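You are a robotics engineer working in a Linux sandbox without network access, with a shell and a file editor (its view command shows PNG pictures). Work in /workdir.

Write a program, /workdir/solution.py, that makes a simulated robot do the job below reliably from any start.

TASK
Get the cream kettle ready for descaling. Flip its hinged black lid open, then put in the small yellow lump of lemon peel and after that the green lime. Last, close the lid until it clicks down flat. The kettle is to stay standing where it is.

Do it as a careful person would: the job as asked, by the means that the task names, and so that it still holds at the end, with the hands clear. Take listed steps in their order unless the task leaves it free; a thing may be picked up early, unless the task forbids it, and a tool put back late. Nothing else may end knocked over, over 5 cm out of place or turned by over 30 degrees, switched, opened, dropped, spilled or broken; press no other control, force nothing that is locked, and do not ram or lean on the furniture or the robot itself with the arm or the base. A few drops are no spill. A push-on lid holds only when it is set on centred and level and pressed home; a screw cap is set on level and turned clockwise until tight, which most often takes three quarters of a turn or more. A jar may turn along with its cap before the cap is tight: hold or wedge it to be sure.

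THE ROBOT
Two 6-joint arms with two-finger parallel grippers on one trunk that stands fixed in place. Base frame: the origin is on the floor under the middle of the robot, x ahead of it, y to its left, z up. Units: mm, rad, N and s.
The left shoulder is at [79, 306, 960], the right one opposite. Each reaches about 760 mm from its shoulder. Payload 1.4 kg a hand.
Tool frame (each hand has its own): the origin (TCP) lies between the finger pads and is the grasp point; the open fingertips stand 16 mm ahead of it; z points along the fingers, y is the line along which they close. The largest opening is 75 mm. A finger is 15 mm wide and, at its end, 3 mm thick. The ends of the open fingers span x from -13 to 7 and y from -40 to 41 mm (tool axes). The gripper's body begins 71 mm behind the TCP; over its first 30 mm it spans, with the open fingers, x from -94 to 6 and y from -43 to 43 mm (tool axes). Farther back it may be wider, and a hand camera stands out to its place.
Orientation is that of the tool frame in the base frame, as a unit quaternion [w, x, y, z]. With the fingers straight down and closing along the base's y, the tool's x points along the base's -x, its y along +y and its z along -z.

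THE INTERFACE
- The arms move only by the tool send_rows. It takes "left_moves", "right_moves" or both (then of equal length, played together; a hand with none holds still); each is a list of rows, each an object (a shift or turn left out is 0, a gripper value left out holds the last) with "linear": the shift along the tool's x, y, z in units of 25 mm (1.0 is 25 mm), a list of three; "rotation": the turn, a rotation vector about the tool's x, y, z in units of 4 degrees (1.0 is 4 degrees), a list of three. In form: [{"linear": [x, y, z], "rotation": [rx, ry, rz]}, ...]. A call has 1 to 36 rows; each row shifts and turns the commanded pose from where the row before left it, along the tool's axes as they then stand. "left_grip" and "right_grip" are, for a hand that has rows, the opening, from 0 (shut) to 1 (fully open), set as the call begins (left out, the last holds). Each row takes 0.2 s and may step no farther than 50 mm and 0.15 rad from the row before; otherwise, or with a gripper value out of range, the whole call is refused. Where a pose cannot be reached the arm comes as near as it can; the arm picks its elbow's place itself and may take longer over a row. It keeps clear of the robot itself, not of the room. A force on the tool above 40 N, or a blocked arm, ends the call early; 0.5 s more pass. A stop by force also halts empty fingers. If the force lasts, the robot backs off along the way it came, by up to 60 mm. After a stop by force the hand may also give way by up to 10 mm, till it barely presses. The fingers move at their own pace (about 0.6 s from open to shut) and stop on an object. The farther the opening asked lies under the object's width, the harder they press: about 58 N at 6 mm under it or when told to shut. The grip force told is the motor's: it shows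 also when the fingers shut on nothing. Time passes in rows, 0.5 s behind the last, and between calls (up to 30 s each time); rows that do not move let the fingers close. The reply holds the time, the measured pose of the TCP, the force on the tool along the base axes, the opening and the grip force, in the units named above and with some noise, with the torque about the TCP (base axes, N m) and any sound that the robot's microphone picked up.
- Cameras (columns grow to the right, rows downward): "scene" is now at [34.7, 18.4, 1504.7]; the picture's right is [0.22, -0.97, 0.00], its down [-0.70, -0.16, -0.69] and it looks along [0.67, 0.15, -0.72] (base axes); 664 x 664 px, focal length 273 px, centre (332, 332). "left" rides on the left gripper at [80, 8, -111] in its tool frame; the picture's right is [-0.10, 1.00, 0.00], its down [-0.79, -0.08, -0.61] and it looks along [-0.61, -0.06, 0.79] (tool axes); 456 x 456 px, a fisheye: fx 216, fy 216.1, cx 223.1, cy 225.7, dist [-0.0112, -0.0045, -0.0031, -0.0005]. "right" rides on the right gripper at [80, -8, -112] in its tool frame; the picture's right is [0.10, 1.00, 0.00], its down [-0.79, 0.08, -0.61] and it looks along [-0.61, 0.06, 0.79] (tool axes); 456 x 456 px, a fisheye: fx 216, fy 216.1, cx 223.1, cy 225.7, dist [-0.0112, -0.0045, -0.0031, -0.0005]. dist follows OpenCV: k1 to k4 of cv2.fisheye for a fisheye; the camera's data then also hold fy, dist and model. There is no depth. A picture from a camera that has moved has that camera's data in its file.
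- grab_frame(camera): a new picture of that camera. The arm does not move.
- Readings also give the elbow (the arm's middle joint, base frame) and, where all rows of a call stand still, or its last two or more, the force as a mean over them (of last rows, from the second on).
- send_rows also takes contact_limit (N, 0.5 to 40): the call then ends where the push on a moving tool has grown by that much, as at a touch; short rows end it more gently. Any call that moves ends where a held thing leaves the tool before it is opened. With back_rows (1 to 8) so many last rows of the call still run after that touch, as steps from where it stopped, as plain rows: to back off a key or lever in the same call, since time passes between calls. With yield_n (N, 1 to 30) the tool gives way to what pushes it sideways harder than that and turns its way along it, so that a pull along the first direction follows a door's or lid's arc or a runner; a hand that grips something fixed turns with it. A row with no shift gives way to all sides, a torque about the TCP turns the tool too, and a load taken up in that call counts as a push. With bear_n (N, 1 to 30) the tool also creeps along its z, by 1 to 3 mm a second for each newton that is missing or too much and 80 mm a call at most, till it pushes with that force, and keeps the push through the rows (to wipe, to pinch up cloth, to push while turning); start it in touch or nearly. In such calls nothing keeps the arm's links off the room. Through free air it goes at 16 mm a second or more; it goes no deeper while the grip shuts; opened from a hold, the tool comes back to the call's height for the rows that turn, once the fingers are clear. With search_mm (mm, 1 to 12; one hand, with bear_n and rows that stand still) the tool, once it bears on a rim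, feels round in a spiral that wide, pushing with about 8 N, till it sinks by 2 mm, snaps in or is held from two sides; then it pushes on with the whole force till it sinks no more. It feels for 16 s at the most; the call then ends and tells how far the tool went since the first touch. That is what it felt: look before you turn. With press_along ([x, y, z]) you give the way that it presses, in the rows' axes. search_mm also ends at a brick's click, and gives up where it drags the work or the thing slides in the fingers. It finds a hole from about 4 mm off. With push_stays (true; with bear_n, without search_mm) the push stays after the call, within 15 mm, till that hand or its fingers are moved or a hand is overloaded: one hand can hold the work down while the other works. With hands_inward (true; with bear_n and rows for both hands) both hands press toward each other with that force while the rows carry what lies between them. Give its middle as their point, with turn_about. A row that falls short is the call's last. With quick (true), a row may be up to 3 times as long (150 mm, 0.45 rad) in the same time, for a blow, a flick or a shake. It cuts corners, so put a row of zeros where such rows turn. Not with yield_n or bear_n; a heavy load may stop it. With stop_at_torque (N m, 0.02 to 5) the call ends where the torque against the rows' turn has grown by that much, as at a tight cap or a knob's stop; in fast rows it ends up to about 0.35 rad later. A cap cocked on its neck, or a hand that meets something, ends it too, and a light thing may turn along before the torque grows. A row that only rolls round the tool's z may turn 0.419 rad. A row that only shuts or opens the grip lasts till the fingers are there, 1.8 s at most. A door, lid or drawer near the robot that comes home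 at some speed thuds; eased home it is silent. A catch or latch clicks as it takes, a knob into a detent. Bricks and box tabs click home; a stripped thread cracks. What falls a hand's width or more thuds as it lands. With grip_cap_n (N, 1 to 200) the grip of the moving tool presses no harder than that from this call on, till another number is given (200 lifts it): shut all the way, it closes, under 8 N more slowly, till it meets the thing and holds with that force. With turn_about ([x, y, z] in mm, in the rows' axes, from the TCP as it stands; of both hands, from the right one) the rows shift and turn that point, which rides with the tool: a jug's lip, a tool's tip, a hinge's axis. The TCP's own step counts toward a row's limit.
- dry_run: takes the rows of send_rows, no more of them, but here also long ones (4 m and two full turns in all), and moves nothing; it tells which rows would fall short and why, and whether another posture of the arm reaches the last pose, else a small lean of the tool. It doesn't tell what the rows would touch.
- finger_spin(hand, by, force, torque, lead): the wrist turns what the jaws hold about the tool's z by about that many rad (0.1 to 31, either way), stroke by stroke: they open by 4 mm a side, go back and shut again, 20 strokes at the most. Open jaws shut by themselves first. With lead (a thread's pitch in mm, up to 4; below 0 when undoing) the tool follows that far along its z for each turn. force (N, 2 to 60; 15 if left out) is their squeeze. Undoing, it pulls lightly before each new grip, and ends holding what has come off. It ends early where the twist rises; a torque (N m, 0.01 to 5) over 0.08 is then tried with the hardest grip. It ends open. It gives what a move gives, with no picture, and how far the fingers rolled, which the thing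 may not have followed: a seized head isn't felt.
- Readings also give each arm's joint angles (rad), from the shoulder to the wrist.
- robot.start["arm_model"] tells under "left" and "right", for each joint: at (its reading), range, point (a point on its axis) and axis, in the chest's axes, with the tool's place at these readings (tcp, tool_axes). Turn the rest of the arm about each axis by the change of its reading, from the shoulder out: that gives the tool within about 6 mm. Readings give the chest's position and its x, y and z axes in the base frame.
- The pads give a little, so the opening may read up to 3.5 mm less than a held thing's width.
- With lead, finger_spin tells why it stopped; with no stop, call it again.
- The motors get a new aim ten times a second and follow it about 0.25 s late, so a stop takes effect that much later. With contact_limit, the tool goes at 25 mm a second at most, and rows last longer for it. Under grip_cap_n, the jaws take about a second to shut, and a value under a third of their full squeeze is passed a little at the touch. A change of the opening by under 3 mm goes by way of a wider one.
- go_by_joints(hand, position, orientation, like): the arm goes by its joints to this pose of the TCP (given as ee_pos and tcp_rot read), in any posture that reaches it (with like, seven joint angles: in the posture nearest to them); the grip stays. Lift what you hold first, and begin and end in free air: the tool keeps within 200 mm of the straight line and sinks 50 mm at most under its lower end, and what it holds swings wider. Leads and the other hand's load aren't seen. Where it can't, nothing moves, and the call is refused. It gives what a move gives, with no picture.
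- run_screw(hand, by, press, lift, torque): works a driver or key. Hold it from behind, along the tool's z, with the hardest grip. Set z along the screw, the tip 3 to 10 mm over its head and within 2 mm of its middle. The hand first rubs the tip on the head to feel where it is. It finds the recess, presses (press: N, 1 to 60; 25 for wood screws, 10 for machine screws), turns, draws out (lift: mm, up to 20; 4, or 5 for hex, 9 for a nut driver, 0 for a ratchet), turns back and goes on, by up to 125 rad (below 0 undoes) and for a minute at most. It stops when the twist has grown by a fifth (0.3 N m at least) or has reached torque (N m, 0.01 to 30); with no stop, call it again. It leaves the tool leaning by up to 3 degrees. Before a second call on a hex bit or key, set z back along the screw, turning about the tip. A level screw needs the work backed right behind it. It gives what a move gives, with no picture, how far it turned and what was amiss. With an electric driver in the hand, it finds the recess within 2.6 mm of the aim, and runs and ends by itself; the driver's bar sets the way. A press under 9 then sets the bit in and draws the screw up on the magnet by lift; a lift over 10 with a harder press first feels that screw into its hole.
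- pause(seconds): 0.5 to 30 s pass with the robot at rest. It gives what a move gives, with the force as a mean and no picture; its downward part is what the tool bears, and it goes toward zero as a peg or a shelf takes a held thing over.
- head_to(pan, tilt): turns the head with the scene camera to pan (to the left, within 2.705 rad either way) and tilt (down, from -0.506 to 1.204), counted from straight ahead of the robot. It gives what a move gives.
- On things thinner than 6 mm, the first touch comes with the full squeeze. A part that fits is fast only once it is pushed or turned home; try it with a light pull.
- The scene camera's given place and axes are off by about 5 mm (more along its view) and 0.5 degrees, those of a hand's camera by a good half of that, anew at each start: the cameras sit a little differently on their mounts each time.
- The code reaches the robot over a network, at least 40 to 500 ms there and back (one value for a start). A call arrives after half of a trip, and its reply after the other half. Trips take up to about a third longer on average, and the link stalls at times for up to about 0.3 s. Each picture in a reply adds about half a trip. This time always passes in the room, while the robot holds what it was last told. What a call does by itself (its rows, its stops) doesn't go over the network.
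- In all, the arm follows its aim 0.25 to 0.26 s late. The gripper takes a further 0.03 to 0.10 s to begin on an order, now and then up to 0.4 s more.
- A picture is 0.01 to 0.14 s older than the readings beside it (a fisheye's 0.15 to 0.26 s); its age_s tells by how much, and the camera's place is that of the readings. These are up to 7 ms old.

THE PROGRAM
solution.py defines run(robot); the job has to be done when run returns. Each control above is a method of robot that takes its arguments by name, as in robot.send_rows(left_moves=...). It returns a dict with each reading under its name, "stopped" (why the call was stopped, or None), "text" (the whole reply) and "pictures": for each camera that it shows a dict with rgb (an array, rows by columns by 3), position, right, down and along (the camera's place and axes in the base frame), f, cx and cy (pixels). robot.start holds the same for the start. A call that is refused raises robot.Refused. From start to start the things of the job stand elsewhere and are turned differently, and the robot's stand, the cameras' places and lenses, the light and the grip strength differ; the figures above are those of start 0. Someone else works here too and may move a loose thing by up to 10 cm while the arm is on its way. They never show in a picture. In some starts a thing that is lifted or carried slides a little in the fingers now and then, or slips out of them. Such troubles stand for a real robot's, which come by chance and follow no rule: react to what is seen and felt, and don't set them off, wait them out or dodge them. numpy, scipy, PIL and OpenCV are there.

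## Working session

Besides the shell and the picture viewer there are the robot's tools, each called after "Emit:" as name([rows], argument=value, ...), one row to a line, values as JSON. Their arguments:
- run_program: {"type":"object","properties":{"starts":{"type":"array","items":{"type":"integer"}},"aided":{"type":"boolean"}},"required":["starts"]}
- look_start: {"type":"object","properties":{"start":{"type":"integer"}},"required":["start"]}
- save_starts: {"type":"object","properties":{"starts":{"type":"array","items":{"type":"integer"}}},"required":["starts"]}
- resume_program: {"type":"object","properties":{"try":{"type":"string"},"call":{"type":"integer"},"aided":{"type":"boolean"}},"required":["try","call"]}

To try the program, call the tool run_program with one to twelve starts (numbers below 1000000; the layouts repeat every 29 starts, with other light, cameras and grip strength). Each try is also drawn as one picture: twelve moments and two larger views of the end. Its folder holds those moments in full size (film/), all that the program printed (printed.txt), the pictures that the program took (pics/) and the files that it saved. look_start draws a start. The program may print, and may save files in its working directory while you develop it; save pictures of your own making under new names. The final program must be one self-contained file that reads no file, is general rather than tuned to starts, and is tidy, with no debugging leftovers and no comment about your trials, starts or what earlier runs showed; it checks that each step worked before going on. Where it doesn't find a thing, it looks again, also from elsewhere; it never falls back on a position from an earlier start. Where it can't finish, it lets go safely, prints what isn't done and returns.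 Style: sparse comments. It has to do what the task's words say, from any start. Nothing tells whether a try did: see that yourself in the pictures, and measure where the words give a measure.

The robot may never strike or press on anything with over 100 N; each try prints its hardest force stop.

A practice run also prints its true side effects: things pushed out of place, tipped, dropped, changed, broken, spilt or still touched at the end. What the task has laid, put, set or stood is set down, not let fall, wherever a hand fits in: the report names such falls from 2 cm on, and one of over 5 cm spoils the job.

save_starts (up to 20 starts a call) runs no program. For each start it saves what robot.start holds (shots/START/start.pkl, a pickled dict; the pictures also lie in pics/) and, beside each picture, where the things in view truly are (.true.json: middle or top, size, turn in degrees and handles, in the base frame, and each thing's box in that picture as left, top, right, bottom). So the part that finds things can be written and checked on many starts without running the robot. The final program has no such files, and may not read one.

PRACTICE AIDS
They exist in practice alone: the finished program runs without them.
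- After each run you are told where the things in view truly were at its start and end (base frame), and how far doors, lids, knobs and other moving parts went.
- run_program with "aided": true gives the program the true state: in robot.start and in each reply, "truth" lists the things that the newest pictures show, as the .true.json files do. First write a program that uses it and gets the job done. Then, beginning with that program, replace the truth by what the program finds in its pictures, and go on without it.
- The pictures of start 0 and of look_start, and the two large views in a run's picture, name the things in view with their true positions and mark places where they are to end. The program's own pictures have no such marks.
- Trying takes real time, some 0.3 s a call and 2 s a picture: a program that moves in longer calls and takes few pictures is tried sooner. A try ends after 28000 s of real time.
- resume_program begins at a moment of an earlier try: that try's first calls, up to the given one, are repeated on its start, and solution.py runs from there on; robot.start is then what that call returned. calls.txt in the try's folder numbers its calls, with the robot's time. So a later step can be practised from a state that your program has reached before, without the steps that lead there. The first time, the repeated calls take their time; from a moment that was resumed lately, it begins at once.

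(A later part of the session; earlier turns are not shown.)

```bash
cd /workdir; ls; wc -l src/* dev/*; cat src/a_head.py src/b_vision.py
```

```text
dev
pics
runs
shots
solution.py
src
start0
      85 src/a_head.py
     259 src/b_vision.py
     398 src/c_plan.py
      86 dev/base.py
      25 dev/e1.py
      24 dev/e2.py
      25 dev/e3.py
      11 dev/e4.py
      35 dev/e5.py
      34 dev/e6.py
      33 dev/kin.py
   13617 dev/m0.png
   13536 dev/m1.png
    5426 dev/m2.png
      11 dev/mont.py
      14 dev/o1.py
      21 dev/o2.py
      32 dev/plan0.py
      11 dev/summ.py
      25 dev/t_plan.py
      28 dev/t_scene.py
   10168 dev/v.png
      13 dev/view.py
    7035 dev/z.png
      11 dev/zoom.py
   50963 total
"""Open the kettle's lid, put in the lemon peel and then the lime, and close the lid."""
import itertools

import cv2
import numpy as np
from scipy.optimize import least_squares
from scipy.spatial.transform import Rotation

# Lengths are in mm and angles in rad.
DEG = np.pi / 180
UP = np.array([0.0, 0.0, 1.0])
COUNTER = 914.0

# The kettle in its own frame: origin under the body's axis, x toward the handle.
HINGE = np.array([62.0, 0.0, 199.0])
KNOB = np.array([-13.0, 0.0, 225.0])
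RIM = 197.0
LID_OPEN = 82 * DEG
WALL = np.array([[0, 76], [12, 77], [30, 78], [80, 73], [150, 64], [RIM, 59]], float)
HANDLE = np.array([[60, 0, 178], [80, 0, 179], [100, 0, 179], [114, 0, 175], [123, 0, 166], [126, 0, 152],
                   [127, 0, 130], [127, 0, 105], [127, 0, 80], [124, 0, 63], [114, 0, 52], [100, 0, 48],
                   [78, 0, 46]], float)
HANDLE_RADIUS = 11.0
SWITCH = np.array([[38, -66, 22], [58, -101, 22]], float)


class Trouble(Exception):
    """A step went wrong and may be tried again."""


def unit(v):
    v = np.asarray(v, float)
    return v / np.linalg.norm(v, axis=-1, keepdims=True)


def norm(v):
    return np.linalg.norm(v, axis=-1)


def turn(vector):
    return Rotation.from_rotvec(vector).as_matrix()


def turn_of(matrix):
    return Rotation.from_matrix(matrix).as_rotvec()


def about(axis, angle):
    """Rotation matrices about axis 0, 1 or 2, for any array of angles."""
    angle = np.asarray(angle, float)
    i, j = (axis + 1) % 3, (axis + 2) % 3
    out = np.zeros(angle.shape + (3, 3))
    out[..., axis, axis] = 1
    out[..., i, i] = out[..., j, j] = np.cos(angle)
    out[..., j, i] = np.sin(angle)
    out[..., i, j] = -np.sin(angle)
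    return out


def apply(matrix, v):
    return (matrix @ np.asarray(v, float)[..., None])[..., 0]


def ring(radius, z, x=0.0, n=48):
    a = np.arange(n) * 2 * np.pi / n
    return np.stack([x + radius * np.cos(a), radius * np.sin(a), np.full(n, float(z))], -1)


def swung(points, angle):
    """Where points of the shut lid are when it stands open by that angle."""
    return HINGE + apply(about(1, angle), np.asarray(points, float) - HINGE)


class Kettle:
    def __init__(self, foot, yaw, lid=0.0):
        self.foot, self.yaw, self.lid = np.asarray(foot, float), float(yaw), float(lid)
        self.axes = about(2, yaw)

    def to_base(self, points):
        return self.foot + np.asarray(points, float) @ self.axes.T

    def to_own(self, points):
        return (np.asarray(points, float) - self.foot) @ self.axes


# ---------------------------------------------------------------- pictures

class Picture:
    def __init__(self, data):
        self.rgb = np.asarray(data["rgb"])[..., :3].astype(np.float32)
        self.gray = self.rgb.mean(-1)
        self.position = np.array(data["position"], float)
        axes = np.array([data["right"], data["down"], data["along"]], float).T
        self.axes = Rotation.from_matrix(axes).as_matrix()
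        self.focal = np.array([data["f"], data.get("fy", data["f"])], float)
        self.centre = np.array([data["cx"], data["cy"]], float)
        self.dist = data.get("dist")
        self.usable = np.zeros(self.gray.shape, np.uint8)
        if self.dist is None:
            self.usable[3:-3, 3:-3] = 1
        else:
            size = self.gray.shape[0]
            cv2.circle(self.usable, (size // 2, size // 2), size // 2 - 8, 1, -1)

    def stretch(self, angle):
        k, t = self.dist, angle * angle
        return 1 + t * (k[0] + t * (k[1] + t * (k[2] + t * k[3])))

    def pixels(self, local):
        """Pixels of points given in the camera's own axes."""
        if self.dist is None:
            scale = 1 / np.maximum(local[..., 2], 1e-3)
        else:
            off = np.hypot(local[..., 0], local[..., 1]) + 1e-9
            angle = np.minimum(np.arctan2(off, local[..., 2]), 1.6)
            scale = angle * self.stretch(angle) / off
        return self.centre + self.focal * local[..., :2] * scale[..., None]

    def project(self, points):
        return self.pixels((np.asarray(points, float) - self.position) @ self.axes)

    def rays(self, pixels):
        flat = (np.asarray(pixels, float) - self.centre) / self.focal
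        if self.dist is None:
            return unit(np.concatenate([flat, np.ones_like(flat[..., :1])], -1)) @ self.axes.T
        off = norm(flat)[..., None] + 1e-9
        angle = off
        for _ in range(6):
            angle = off / self.stretch(angle)
        return np.concatenate([flat / off * np.sin(angle), np.cos(angle)], -1) @ self.axes.T

    def on_level(self, pixels, z):
        rays = self.rays(pixels)
        return self.position + rays * ((z - self.position[2]) / np.minimum(rays[..., 2:], -1e-3))


def sample(image, pixels):
    flat = np.asarray(pixels, np.float32).reshape(-1, 2)
    padded = np.zeros((-(-len(flat) // 256) * 256, 2), np.float32)
    padded[:len(flat)] = flat
    values = cv2.remap(image, padded.reshape(-1, 256, 2), None, cv2.INTER_LINEAR)
    return values.reshape((-1,) + image.shape[2:])[:len(flat)].reshape(pixels.shape[:-1] + image.shape[2:])


# ---------------------------------------------------------------- seeing the kettle

def lid_cloud():
    points = np.concatenate([ring(r, z) for r, z in ((57.5, 199.5), (58, 202), (55, 205), (40, 209), (20, 212), (2, 213))]
                            + [ring(52, 191)])
    points[:, 0] = np.maximum(points[:, 0], -38)
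    return points


LID_CLOUD = lid_cloud()
HEAD_CLOUD = np.concatenate([ring(r, z, KNOB[0], 24) for r, z in ((9, 221), (11.5, 224), (11.5, 227), (10, 229))])
NECK_CLOUD = np.concatenate([ring(5, z, KNOB[0], 16) for z in (210, 222)])
MOUTH_CLOUD = np.concatenate([ring(59.5, RIM - 3), ring(59.5, RIM + 1), ring(7, RIM - 1, -72, 12), ring(7, RIM + 2, -72, 12)])
BASE_CLOUD = np.concatenate([ring(76, 0), ring(76, 11)])


def behind_body(points, eye):
    steps = points[:, None] + unit(eye - points)[:, None] * np.arange(5, 260, 6)[:, None]
    wall = np.interp(steps[..., 2], WALL[:, 0], WALL[:, 1])
    return ((norm(steps[..., :2]) < wall - 1) & (steps[..., 2] < RIM - 3)).any(1)


def kettle_outline(eye, lid):
    """Points where the kettle's dark parts border on something lighter, seen from eye (kettle frame).

    Returns the points, their outward directions and whether each rides on the lid.
    """
    ahead = unit([0, 0, 170] - eye)
    across = unit(np.cross(ahead, UP))
    view = np.array([across, np.cross(ahead, across), ahead])

    def flat(points):
        local = (points - eye) @ view.T
        return (500 * local[:, :2] / np.maximum(local[:, 2:], 10)).astype(np.float32)

    def convex(cloud, spacing):
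        hull = cloud[cv2.convexHull(flat(cloud), returnPoints=False)[:, 0]]
        closed = np.vstack([hull, hull[:1]])
        along = np.concatenate([[0], np.cumsum(norm(np.diff(flat(closed), axis=0)))]) * norm(cloud.mean(0) - eye) / 500
        at = np.arange(spacing / 2, along[-1], spacing)
        points = np.stack([np.interp(at, along, closed[:, i]) for i in range(3)], -1)
        out = unit(np.cross(np.diff(closed, axis=0)[np.searchsorted(along, at) - 1], points - eye))
        return points, out * np.sign(np.sum(out * (points - cloud.mean(0)), -1))[:, None], flat(hull)

    clouds = [(MOUTH_CLOUD, 5), (swung(LID_CLOUD, lid), 5), (swung(HEAD_CLOUD, lid), 2.5),
              (swung(NECK_CLOUD, lid), 2.5), (BASE_CLOUD, 8)]
    parts = [convex(*c) for c in clouds]
    hulls = [p[2] for p in parts[:4]]
    parts = [p[:2] for p in parts]

    seam = ring(77, 11.5, n=60)
    seam = seam[np.sum(unit(seam[:, :2]) * unit(eye[:2] - seam[:, :2]), -1) > 0.25]
    parts.append((seam, np.tile(UP, (len(seam), 1))))
    at = np.arange(0.4, len(HANDLE) - 1.3, 0.34)
    spine = np.stack([np.interp(at, np.arange(len(HANDLE)), HANDLE[:, i]) for i in range(3)], -1)
    side = unit(np.cross(np.gradient(spine, axis=0), spine - eye))
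    side = np.vstack([side, -side])
    edge = np.vstack([spine, spine]) + HANDLE_RADIUS * side
    gap = np.cross(unit(edge - eye)[:, None], spine - eye)
    free = norm(gap).min(1) > HANDLE_RADIUS - 1
    parts.append((edge[free], side[free]))

    kept = []
    for i, (points, out) in enumerate(parts):
        probe = points + 1.5 * out
        keep = ~behind_body(probe, eye)
        for j, hull in enumerate(hulls):
            if j != i:
                keep &= np.array([cv2.pointPolygonTest(hull, tuple(map(float, p)), False) < 0 for p in flat(probe)], bool)
        if i == 4:
            keep &= points[:, 2] < 2
        kept.append((points[keep], out[keep], np.full(keep.sum(), i)))
    points, out, part = (np.concatenate(k) for k in zip(*kept))
    return points, out, part


def contrast(picture, pixels, normals, reach):
    """How well the pixels lie on edges from dark to light, each from about -0.4 to 1."""
    inner, outer = sample(picture.gray, pixels - reach * normals), sample(picture.gray, pixels + reach * normals)
    return np.clip((outer - inner) / (outer + inner + 25) / 0.35, -0.4, 1)


def edge_offsets(picture, pixels, normals, reach):
    """Offset along each normal to the best edge from dark to light, and that edge's strength."""
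    steps = np.arange(-reach - 2, reach + 2.01, 0.5)
    along = normals[:, None, ::-1] * [1, -1]
    line = pixels[:, None] + normals[:, None] * steps[:, None]
    profile = sum(sample(picture.gray, line + k * along) for k in (-1, 0, 1)) / 3
    rise = profile[:, 6:-2] - profile[:, 2:-6]
    strength = (profile[:, 8:] - profile[:, :-8]) / (profile[:, 8:] + profile[:, :-8] + 25)
    steps = steps[4:-4]
    peak = np.zeros(rise.shape, bool)
    peak[:, 1:-1] = (rise[:, 1:-1] >= rise[:, 2:]) & (rise[:, 1:-1] > rise[:, :-2])
    best = np.argmax(peak * np.clip(strength, 0, 0.45) * (1 - 0.5 * (steps / reach) ** 2), 1).clip(1, len(steps) - 2)
    rows = np.arange(len(best))
    low, mid, high = (rise[rows, best + k] for k in (-1, 0, 1))
    fine = np.clip(0.25 * (low - high) / np.minimum(low - 2 * mid + high, -1e-3), -0.25, 0.25)
    return steps[best] + fine, np.clip(strength[rows, best] / 0.3, 0, 1) * peak[rows, best]


class KettleFit:
    """The kettle's pose in a picture: a shift, a turn about a pivot (both in base axes) and the lid's angle."""

    def __init__(self, picture, kettle, pivot, spread):
        self.picture, self.kettle, self.pivot = picture, kettle, np.asarray(pivot, float)
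        self.spread = np.asarray(spread, float)
        self.x = np.zeros(7)
        self.quality = self.lid_quality = 0.0

    @property
    def lid(self):
        return self.kettle.lid + self.x[6]

    def place(self, points, x):
        return self.pivot + x[:3] + (self.kettle.to_base(points) - self.pivot) @ turn(x[3:6]).T

    def outline(self, x):
        eye = self.kettle.to_own(self.pivot + (self.picture.position - self.pivot - x[:3]) @ turn(x[3:6]))
        points, out, part = kettle_outline(eye, self.kettle.lid + x[6])
        pixels = self.picture.project(self.place(points, x))
        normals = unit(self.picture.project(self.place(points + out, x)) - pixels)
        seen = sample(self.picture.usable, pixels) > 0
        return points[seen], part[seen], pixels[seen], normals[seen]

    def score(self, x, reach=2.0):
        _, _, pixels, normals = self.outline(x)
        return contrast(self.picture, pixels, normals, reach).sum()

    def refine(self, reaches):
        for reach in reaches:
            points, part, pixels, normals = self.outline(self.x)
            if len(points) < 30:
                return self
            offsets, weights = edge_offsets(self.picture, pixels, normals, reach)
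            on_lid = ((part >= 1) & (part <= 3))[:, None]
            slopes = []
            for step in np.diag([1, 1, 1, 0.005, 0.005, 0.005, 0.005]):
                moved = self.place(np.where(on_lid, swung(points, step[6]), points), self.x + step)
                slopes.append(np.sum((self.picture.project(moved) - pixels) * normals, -1) / step.sum())
            slopes, change = np.array(slopes).T, np.zeros(7)
            for _ in range(8):
                miss = offsets - slopes @ change
                w = weights / (1 + (miss / (0.2 * reach + 0.3)) ** 2) ** 2 / 2
                change = np.linalg.solve(slopes.T @ (slopes * w[:, None]) + np.diag(self.spread ** -2.0),
                                         slopes.T @ (w * offsets) - self.x / self.spread ** 2)
            self.x = self.x + change
        hits = (np.abs(miss) < 1.3) & (weights > 0.3)
        self.quality = hits.mean()
        self.lid_quality = hits[on_lid[:, 0]].mean() if on_lid.any() else 0.0
        self.debug = (points, part, pixels, normals, miss, weights)
        return self

    def find_lid(self):
        """Takes the lid's angle that suits the picture best."""
        angles = np.linspace(0, LID_OPEN, 28)
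        scores = []
        for angle in angles:
            _, part, pixels, normals = self.outline(np.append(self.x[:6], angle - self.kettle.lid))
            scores.append(np.sum(contrast(self.picture, pixels, normals, 2.0)[part <= 3] - 0.25))
        self.kettle = Kettle(self.kettle.foot, self.kettle.yaw, angles[np.argmax(scores)])
        self.x[6] = 0
        return self


def find_kettle(picture, lids=(0.0, LID_OPEN)):
    """Searches the head camera's picture; returns the kettle or None."""
    feet = np.array([(x, y, COUNTER) for x in range(280, 820, 6) for y in range(-450, 451, 6)], float)
    facing = about(2, np.arctan2(*(picture.position - feet)[:, 1::-1].T))

    def gray_at(points):
        return sample(picture.gray, picture.project(feet[:, None] + apply(facing[:, None], points)))

    def darker(a, b):
        return np.clip((b - a) / (a + b + 25) / 0.3, -0.4, 1).mean(1)

    near = [-8, -6, -4, -2, 0, 2, 4, 6, 8]
    score = (darker(gray_at(ring(50, RIM)[near]), gray_at(ring(61, RIM - 14)[near]))
             + np.minimum(darker(gray_at(ring(76, 5)[near]), gray_at(ring(78, 25)[near])),
                          darker(gray_at(ring(76, 5)[near]), gray_at(ring(90, 0)[near])))
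             + darker(gray_at(ring(25, RIM)[near]), gray_at(ring(70, 100)[near])))
    fits = []
    shifts = np.array([(x, y, 0) for x in range(-12, 13, 4) for y in range(-12, 13, 4)], float)
    for _ in range(3):
        foot = feet[np.argmax(score)]
        score[norm(feet - foot) < 30] = -9
        guesses = []
        for yaw, lid in itertools.product(np.arange(0, 360, 9) * DEG, lids):
            guess = Kettle(foot, yaw, lid)
            points, out, _ = kettle_outline(guess.to_own(picture.position), lid)
            normals = unit(picture.project(guess.to_base(points + out)) - picture.project(guess.to_base(points)))
            sums = (contrast(picture, picture.project(guess.to_base(points) + shifts[:, None]), normals, 2.0) - 0.25).sum(1)
            guesses.append((sums.max(), Kettle(foot + shifts[np.argmax(sums)], yaw, lid)))
        guess = max(guesses, key=lambda g: g[0])[1]
        fit = KettleFit(picture, guess, guess.foot, [30, 30, 4, 0.005, 0.005, 0.3, 1e-4]).refine([4, 3, 2.5, 2])
        fits.append(fit)
        if fit.quality > 0.7:
            break
    return max(fits, key=lambda f: f.quality)
```

```bash
cd /workdir; cat src/c_plan.py
```

```text
# ---------------------------------------------------------------- the arm's geometry

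SIDES = {"left": 1, "right": -1}
UPPER_ARM, FOREARM, FOREARM_BEND, WRIST_LINK = 264.0, np.hypot(245, 60), np.arctan2(60, 245), 74.0
WRIST_TO_TCP = np.array([44.0, 0.0, 166.3])
STRETCH = UPPER_ARM + FOREARM
# Joints: base, shoulder, elbow, wrist pitch, wrist yaw, roll. The yaw stays short of the wrist's singularity.
LOW = np.array([-1.7, -1.2, 0.0, -1.53, -1.40, -2.05])
HIGH = np.array([1.7, 2.05, 2.9, 1.53, 1.40, 2.05])
LEVEL = np.array([[0.0, 0.0, 1.0], [0.0, 1.0, 0.0], [-1.0, 0.0, 0.0]])
FULL_OPENING = 75.0
TIPS = 8


def aim(heading, pitch, roll=0.0):
    """Tool axes for fingers that point along a heading, pitched down, and close level unless rolled."""
    return about(2, heading) @ about(1, pitch) @ LEVEL @ about(2, roll)


def grid(*ranges):
    return [g.ravel() for g in np.meshgrid(*[np.asarray(r, float) for r in ranges], indexing="ij")]


def root(side):
    return np.array([60.0, 300.0 * SIDES[side], 960.0])


def forward(side, q):
    """The TCP, the tool's axes, and the points along the arm that its links are modelled round."""
    base = about(2, q[..., 0])

    def link(length, angle):
        return length * (base[..., 0] * np.sin(angle)[..., None] + UP * np.cos(angle)[..., None])

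    pitch = q[..., 1] + q[..., 2] + q[..., 3]
    elbow = root(side) + 20 * base[..., 0] + link(UPPER_ARM, q[..., 1])
    wrist = elbow + link(FOREARM, q[..., 1] + q[..., 2] - FOREARM_BEND)
    hub = wrist + link(WRIST_LINK, pitch)
    axes = base @ about(1, pitch - np.pi / 2) @ about(2, q[..., 4]) @ LEVEL @ about(2, q[..., 5])
    links = [elbow + (wrist - elbow) * t for t in (0, 0.25, 0.5, 0.75, 1)] + [hub + link(65, pitch - np.pi / 2)]
    return hub + apply(axes, WRIST_TO_TCP), axes, np.stack(links, -2)


def inverse(side, p, axes):
    """Joint angles, and the room left to the nearest limit (rad; 100 mm short of full stretch count as 1)."""
    hub = p - apply(axes, WRIST_TO_TCP) - root(side)
    heading = np.arctan2(hub[..., 1], hub[..., 0])
    local = about(2, -heading) @ axes
    yaw = np.arcsin(np.clip(local[..., 1, 2], -1, 1))
    pitch = (np.arctan2(local[..., 0, 2], local[..., 2, 2]) + 1) % (2 * np.pi) - 1
    roll = np.arctan2(local[..., 1, 0], local[..., 1, 1])
    out = norm(hub[..., :2]) - 20 - WRIST_LINK * np.sin(pitch)
    up = hub[..., 2] - WRIST_LINK * np.cos(pitch)
    span = np.hypot(out, up)
    bend = np.arccos(np.clip((span ** 2 - UPPER_ARM ** 2 - FOREARM ** 2) / (2 * UPPER_ARM * FOREARM), -1, 1))
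    shoulder = np.arctan2(out, up) - np.arctan2(FOREARM * np.sin(bend), UPPER_ARM + FOREARM * np.cos(bend))
    elbow = bend + FOREARM_BEND
    q = np.stack([heading, shoulder, elbow, pitch - shoulder - elbow, yaw, roll], -1)
    return q, np.minimum(np.minimum(q - LOW, HIGH - q).min(-1), (STRETCH - span) / 100)


def hand_balls(side, opening):
    """Balls (x, y, z, radius) in the tool frame: the fingertips first, the camera last."""
    finger = [(4, 1.5, 13, 3), (-5, 1.5, 13, 3), (3.5, 3, 3, 4), (-12, 3, 3, 4), (2, 5, -10, 6), (-22, 5, -10, 6),
              (0, 8, -25, 8.5), (-16, 8, -25, 8.5), (-32, 8, -25, 8.5), (-2, 11, -42, 11), (-26, 11, -42, 11),
              (-50, 11, -42, 11), (1, 19, -56, 10), (-25, 19, -56, 10), (-50, 19, -56, 10), (-72, 19, -56, 10)]
    balls = [(x, s * (opening / 2 + y), z, r) for x, y, z, r in finger for s in (1, -1)]
    balls += [(x, y, -66, 13) for x in (-4, -44, -82) for y in (-33, 0, 33)]
    balls += [(-44, 0, z, 33) for z in (-100, -135, -170)]
    balls += [(x, SIDES[side] * x / 10, -111, 7) for x in (0, 16, 32, 48, 64)] + [(84, SIDES[side] * 8, -113, 14)]
    return np.array(balls, float)


def arm_balls(side, q, opening, load=None):
    """Centres and radii of balls that fill the hand, the forearm and what the hand carries."""
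    p, axes, links = forward(side, q)
    hand = hand_balls(side, opening)
    if load is not None:
        hand = np.vstack([hand, load])
    centres = p[..., None, :] + hand[:, :3] @ np.swapaxes(axes, -1, -2)
    return np.concatenate([centres, links], -2), np.concatenate([hand[:, 3], [45, 40, 38, 38, 45, 45]])


# ---------------------------------------------------------------- what is in the way

def to_segment(points, a, b):
    a, b = np.asarray(a, float), np.asarray(b, float)
    t = np.clip((points - a) @ (b - a) / np.sum((b - a) ** 2), 0, 1)
    return norm(points - a - t[..., None] * (b - a))


def to_solid(sideways, upward):
    return np.hypot(np.maximum(sideways, 0), np.maximum(upward, 0)) + np.minimum(np.maximum(sideways, upward), 0)


def to_kettle(own, lid, knob=True):
    """Distance from points in the kettle's frame; lid is an angle for each set of points, or None for no lid."""
    wall = np.interp(own[..., 2], WALL[:, 0], WALL[:, 1])
    gaps = [to_solid(norm(own[..., :2]) - wall, own[..., 2] - RIM), to_segment(own, [-52, 0, 165], [-70, 0, 190]) - 10,
            to_segment(own, *SWITCH) - 20]
    gaps += [to_segment(own, HANDLE[i], HANDLE[j]) - HANDLE_RADIUS - 2 for i, j in ((0, 3), (3, 5), (5, 9), (9, 12))]
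    if lid is not None:
        shut = HINGE + (own - HINGE) @ about(1, lid)
        out = norm(shut[..., :2])
        top = 213 - 9 * np.minimum(out / 58, 1) ** 2
        gaps.append(to_solid(np.maximum(out - 58, -38 - shut[..., 0]), np.maximum(shut[..., 2] - top, 191 - shut[..., 2])))
        if knob:
            gaps.append(norm(shut - KNOB + [0, 0, 3]) - 12)
    return np.minimum.reduce(gaps)


class Room:
    def __init__(self):
        self.kettle = None
        self.things = {}
        self.posts = []
        self.arms = {}

    def gaps(self, side, q, opening, load=None, lid="as is", knob=True, skip=None, other=True):
        """Free distance round each ball of an arm in the postures q, the counter aside."""
        centres, radii = arm_balls(side, q, opening, load)
        gaps = np.full(centres.shape[:-1], 300.0)
        if self.kettle is not None:
            lid = self.kettle.lid if isinstance(lid, str) else lid
            gaps = np.minimum(gaps, to_kettle(self.kettle.to_own(centres), lid, knob))
        for name, thing in self.things.items():
            if name != skip:
                gaps = np.minimum(gaps, norm(centres - thing.centre) - thing.size[0] / 2)
        for x, y, radius, top in self.posts:
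            gaps = np.minimum(gaps, to_solid(norm(centres[..., :2] - [x, y]) - radius, centres[..., 2] - top))
        gaps = np.minimum(gaps, norm(centres[..., :2]) - 110)
        for arm in self.arms.values():
            if other and arm.side != side and not arm.parked:
                gaps = np.minimum(gaps, to_balls(centres, *arm.balls()))
        return gaps - radii, centres[..., 2] - radii - COUNTER

    def gap(self, *args, **options):
        return np.minimum(*self.gaps(*args, **options))


def to_balls(points, centres, radii):
    squares = np.sum(points ** 2, -1)[..., None] + np.sum(centres ** 2, -1) - 2 * points @ centres.T
    return (np.sqrt(np.maximum(squares, 0)) - radii).min(-1)


def strain(slack, gap):
    """The cost of coming near a joint's limit or an obstacle."""
    return 6 * np.exp(-np.maximum(slack, -0.3) / 0.07) + 8 * np.exp(-np.maximum(gap, -30) / 7)


class Plan:
    def __init__(self, cost=np.inf, **parts):
        self.cost = cost
        self.__dict__.update(parts)


def cheapest(plans):
    return min(list(plans) + [Plan()], key=lambda plan: plan.cost)


def rank(side, p, axes, cost, gap_of, least_slack=0.03, least_gap=2.0):
    """Adds the strain to the cost of each sequence of poses; it is infinite where the arm can't go."""
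    q, slack = inverse(side, p, axes)
    slack = slack.min(1)
    rough = np.where(slack > least_slack, cost + strain(slack, 300.0), np.inf)
    total = np.full(len(cost), np.inf)
    order = np.argsort(rough)
    for rows in np.array_split(order, len(order) // 250 + 1):
        rows = rows[rough[rows] < total.min() + 0.5]
        if len(rows) == 0:
            break
        gap = gap_of(q[rows])
        total[rows] = np.where(gap > least_gap, cost[rows] + strain(slack[rows], gap), np.inf)
    return total


def plan_route(room, side, start, end, opening, load):
    """Postures from start to end that keep clear of everything, or None."""
    rng = np.random.default_rng(0)
    ends = room.gap(side, np.array([start, end]), opening, load).min(-1)
    tucked = np.array([0, -0.45, 1.5, 0.9, 0, 0])
    for count, corners in ((1, 0), (120, 1), (240, 2)):
        share = np.linspace(0, 1, corners + 2)[:, None]
        way = np.tile(start + (end - start) * share, (count, 1, 1))
        if corners:
            inner = way[:, 1:-1]
            inner[..., 1:4] += (tucked[1:4] - inner[..., 1:4]) * rng.uniform(0, 1, (count, corners, 1))
            inner += rng.normal(size=inner.shape) * [0.2, 0.15, 0.25, 0.25, 0.2, 0.2]
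            way[:, 1:-1] = inner.clip(LOW + [0, 0, 0.7, 0.1, 0.1, 0.1], HIGH - 0.1)
        steps = np.linspace(0, 1, 40 // (corners + 1), endpoint=False)[:, None]
        q = np.concatenate([way[:, [i]] + (way[:, [i + 1]] - way[:, [i]]) * steps for i in range(corners + 1)]
                           + [way[:, -1:]], 1)
        p = forward(side, q)[0]
        gap = np.concatenate([room.gap(side, part, opening, load).min(-1) for part in np.array_split(q, count // 30 + 1)])
        wanted = np.minimum(np.minimum(ends[0] - 4 + 0.15 * norm(p - p[:, :1]), ends[1] - 4 + 0.15 * norm(p - p[:, -1:])), 40)
        lack = (wanted - gap).max(1)
        cost = norm(np.diff(way, axis=1)).sum(1) + 0.15 * np.maximum(lack, 0)
        safe = (lack <= 0) if corners < 2 else gap.min(1) > min(ends.min() - 4, 12)
        if safe.any():
            return way[np.argmin(np.where(safe, cost, np.inf))]
    return None


# ---------------------------------------------------------------- plans for the lid

KNOB_IN_HAND = np.array([1.0, 0.0, 7.0])
KNOB_OPENING = 52.0
BACK_OFF = np.array([-18.0, 0.0, -65.0])
HANDOVER = 42 * DEG


def knob_poses(kettle, heading, first, last, end, angles):
    """Hand poses that hold the knob at these lid angles; the hand's pitch to the lid goes from first to last."""
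    heading, first, last = (np.asarray(v, float)[..., None] for v in (heading, first, last))
    angles = np.asarray(angles, float)
    axes = kettle.axes @ about(1, angles) @ aim(heading, first + (last - first) * np.clip(angles / end, 0, 1))
    return kettle.to_base(swung(KNOB, angles)) - apply(axes, KNOB_IN_HAND), axes


def plan_knob(room, side, end, headings=np.arange(0, 360, 7.5)):
    """A hold on the knob that turns the lid between shut and the angle end."""
    heading, first, change = grid(np.asarray(headings) * DEG, np.arange(10, 46, 5) * DEG,
                                  np.array([-40, -30, -20, -10, 0, 15, 30, 45, 60, 75]) * DEG)
    heading, first, last = (v[first + change > -1e-6] for v in (heading, first, first + change))
    angles = np.array([0, 0.3, 0.65, 1.03, 0, 1]) * end
    p, axes = knob_poses(room.kettle, heading, first, last, end, angles)
    p[:, 4:] += apply(axes[:, 4:], BACK_OFF)

    def gap_of(q):
        gap = room.gap(side, q, KNOB_OPENING, lid=angles, knob=False, other=False)
        return gap[..., 22:].min((1, 2))

    cost = rank(side, p, axes, 1.5 * np.abs(last - first) + 2 * (first - 25 * DEG) ** 2, gap_of)
    best = np.argmin(cost)
    return Plan(cost[best], side=side, hold=(heading[best], first[best], last[best], end))


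def under_lid(angles, sideways=0.0):
    """The place on the lid's underside that a fingertip pushes or carries, in the kettle's frame."""
    return swung([HINGE[0] - 72, sideways, 196], angles)


PUSH_TIP = np.array([-4.0, 0.0, 16.0])


def push_poses(kettle, axes, sideways, angles):
    axes = np.repeat((kettle.axes @ axes)[..., None, :, :], len(angles), -3)
    return kettle.to_base(under_lid(np.asarray(angles, float), sideways)) - apply(axes, PUSH_TIP), axes


PUSH_START = HANDOVER - 14 * DEG


def plan_two_hands(room, lifter):
    """One hand lifts the lid half by its knob; the other then pushes it up from below."""
    pusher, sign = ("right", -1) if lifter == "left" else ("left", 1)
    plans = []
    for lift_heading in range(15, 91, 15):
        lift = plan_knob(room, lifter, HANDOVER, [sign * lift_heading])
        if lift.cost > 6:
            continue
        p, axes = knob_poses(room.kettle, *lift.hold, [HANDOVER] * 2)
        p[1] += axes[1] @ BACK_OFF
        centres, radii = arm_balls(lifter, inverse(lifter, p, axes)[0], KNOB_OPENING)
        centres, radii = centres.reshape(-1, 3), np.tile(radii, 2)
        heading, pitch, roll = grid(np.arange(-65, 26, 10) * sign * DEG, np.arange(0, 26, 5) * DEG,
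                                    np.arange(-60, 61, 20) * DEG)
        turned = aim(heading, pitch, roll)
        angles = np.array([PUSH_START, PUSH_START, HANDOVER, 62 * DEG, 86 * DEG])
        p, axes = push_poses(room.kettle, turned, sign * 12, angles)
        p[:, 0] -= 75 * axes[:, 0, :, 2]

        def gap_of(q):
            free = room.gap(pusher, q, 0, lid=None, other=False).min((1, 2))
            lid = room.gap(pusher, q, 0, lid=np.maximum(angles, HANDOVER), other=False)[..., 18:].min((1, 2))
            balls, sizes = arm_balls(pusher, q[:, :3], 0)
            apart = (to_balls(balls, centres, radii) - sizes)[..., 12:].min((1, 2))
            return np.minimum(np.minimum(free, lid + 8), apart - 15)

        cost = rank(pusher, p, axes, 0.4 * np.abs(roll) + 0.4 * np.abs(heading), gap_of)
        best = np.argmin(cost)
        plans.append(Plan(lift.cost + cost[best], lift=lift, side=pusher, axes=turned[best], sideways=sign * 12))
    return cheapest(plans)


def hook_poses(kettle, heading, pitch):
    """The open fingers go round the standing lid's side edge; the far one tips it, the near one lets it down."""
    heading, pitch = np.broadcast_arrays(heading, pitch)
    axes = aim(heading, pitch)
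    ahead, sign = axes[..., 2], np.sign(heading)[..., None]
    inward = axes[..., 1] * sign
    edge = swung([0, 0, 202], kettle.lid) - sign * [0, 58, 0]
    depth = np.minimum(FULL_OPENING * np.tan(np.abs(heading)) - 24 / np.cos(heading), 42)[..., None]
    round_edge = edge + inward * (FULL_OPENING / 2 - 10) + ahead * (depth - 16)
    near_tip = inward * FULL_OPENING / 2 + ahead * 16 - 7 * axes[..., 0]
    level = [1, 0, 1]
    way = [round_edge - 85 * ahead, round_edge, round_edge - [38, 0, 0]]
    way += [(under_lid(a * DEG) - near_tip) * level + round_edge * [0, 1, 0] for a in (44, 34, 25)]
    way += [way[-1] - [28, 0, 0] - 45 * ahead * [1, 1, 0]]
    return kettle.to_base(np.stack(way, -2)), np.repeat((kettle.axes @ axes)[..., None, :, :], len(way), -3)


def plan_hook(room, side):
    heading, pitch = grid(np.array([-60, -55, -50, -45, -40, 40, 45, 50, 55, 60]) * DEG, np.array([3, 8, 13]) * DEG)
    p, axes = hook_poses(room.kettle, heading, pitch)

    def gap_of(q):
        return room.gap(side, q, FULL_OPENING, lid=None, other=False).min((1, 2))

    cost = rank(side, p, axes, 2 * np.abs(np.abs(heading) - 50 * DEG), gap_of)
    best = np.argmin(cost)
    return Plan(cost[best], side=side, hook=(heading[best], pitch[best]))


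def plan_press(room, side):
    """Shut fingers that come down on the knob."""
    heading, pitch = grid(np.arange(-80, 81, 10) * DEG, np.arange(10, 46, 5) * DEG)
    axes = np.repeat(aim(heading, pitch)[:, None], 2, 1)
    p = room.kettle.to_base(KNOB + [[0, 0, 45], [0, 0, 4]]) - apply(axes, [7, 0, 13])

    def gap_of(q):
        return room.gap(side, q, 10, lid=0.0, knob=False, other=False)[..., 22:].min((1, 2))

    cost = rank(side, p, axes, (pitch - 25 * DEG) ** 2, gap_of)
    best = np.argmin(cost)
    return Plan(cost[best], side=side, p=p[best], axes=axes[best, 0])


# ---------------------------------------------------------------- plans for the fruit

def grasp_point(thing, axes, depth, opening):
    """The TCP that has the fruit between the pads, raised as far as the fingertips must clear the counter."""
    p = thing.centre - apply(axes, np.stack(np.broadcast_arrays(-1.0, 0.0, depth), -1))
    corners = np.array([(7, s * (opening / 2 + 3), 16) for s in (1, -1)] + [(-8, s * (opening / 2 + 3), 16) for s in (1, -1)])
    lowest = (axes[..., 2, :] @ corners.T).min(-1) + p[..., 2]
    return p + UP * np.maximum(thing.centre[2] - thing.size[2] / 2 + 1.5 - lowest, 0)[..., None]


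def hover_over(p, axes):
    return p - 60 * axes[..., 2] + 12 * UP


def plan_pick(room, side, name):
    thing = room.things[name]
    toward = np.arctan2(*(thing.centre - root(side))[1::-1])
    plans = []
    for spare in (22, 12):
        opening = min(thing.size[0] + spare, FULL_OPENING) if spare > 15 else thing.size[0] + spare / 2 + 3
        heading, pitch, roll, depth = grid(toward + np.array([-75, -60, -45, -30, -20, -10, 0, 10, 20, 30, 45, 60, 75]) * DEG,
                                           np.array([24, 27, 30, 33, 36, 39, 42, 46, 50, 56, 62, 70, 80]) * DEG,
                                           np.array([-60, -45, -35, -25, -15, 0, 15, 25, 35, 45, 60]) * DEG, [3, 9])
        axes = aim(heading, pitch, roll)
        p = grasp_point(thing, axes, depth, opening)
        held = apply(np.swapaxes(axes, -1, -2), thing.centre - p)
        closing = axes[:, :, 1]
        lengthwise = (closing[:, :2] @ [np.cos(thing.yaw), np.sin(thing.yaw)]) ** 2 * (thing.size[0] > thing.size[1] + 5)
        cost = (6 * closing[:, 2] ** 2 + 0.5 * lengthwise + 0.8 * (pitch - 62 * DEG) ** 2 + 0.2 * (heading - toward) ** 2
                + 0.03 * np.maximum(held[:, 2] - 5, 0) ** 2 + 0.05 * np.maximum(held[:, 0] - 1, 0) ** 2 + 0.6 * (spare < 15))
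        cost[(held[:, 0] > 7) | (held[:, 2] > 14)] = np.inf

        def gap_of(q):
            free, above = room.gaps(side, q, opening, skip=name, other=False)
            return np.minimum(free.min((1, 2)), above[..., 22:].min((1, 2)) + 2)

        way = np.stack([p, (p + hover_over(p, axes)) / 2, hover_over(p, axes)], 1)
        cost = rank(side, way, np.repeat(axes[:, None], 3, 1), cost, gap_of, least_slack=0.04)
        best = np.argmin(cost)
        plans.append(Plan(cost[best], side=side, axes=axes[best], depth=depth[best], opening=opening))
    return cheapest(plans)


def drop_poses(kettle, place, axes, held):
    """The way in: beside the mouth, over it and down to the place (kettle frame) where the fruit is let go."""
    end = kettle.to_base(place) - apply(axes, held)
    over = end + UP * np.maximum(RIM + 50 - place[..., 2:], 0)
    back = unit(axes[..., 2] * [1, 1, 0])
    way = np.stack([over - 100 * back + 10 * UP, over - 50 * back + 5 * UP, over, end], -2)
    return way, np.repeat(axes[..., None, :, :], 4, -3)


def plan_drop(room, side, size, held):
    toward = np.arctan2(*(room.kettle.foot - root(side))[1::-1])
    heading, pitch, roll, height, x = grid(toward + np.arange(-70, 71, 10) * DEG, np.array([-10, 0, 8, 16, 24, 32, 40]) * DEG,
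                                           np.array([-45, -25, 0, 25, 45]) * DEG, [18, 32, 50, 75, 105, 135],
                                           [-6, -14] if size[0] > 45 else [-6, -22])
    place = np.stack([x, 0 * x, RIM + height], -1)
    axes = aim(heading, pitch, roll)
    opening = min(size[0] + 12, FULL_OPENING)

    def gap_of(q):
        gap = room.gap(side, q, opening, other=False).min((1, 2))
        return np.minimum(gap, room.gap(side, q[:, :3], 0, load=[*held, size[0] / 2], other=False)[..., -7].min(1))

    cost = rank(side, *drop_poses(room.kettle, place, axes, held), height / 45 + 2.5 * roll ** 2 - 0.03 * (x + 6), gap_of)
    best = np.argmin(cost)
    return Plan(cost[best], side=side, place=place[best], axes=axes[best], opening=opening)
```

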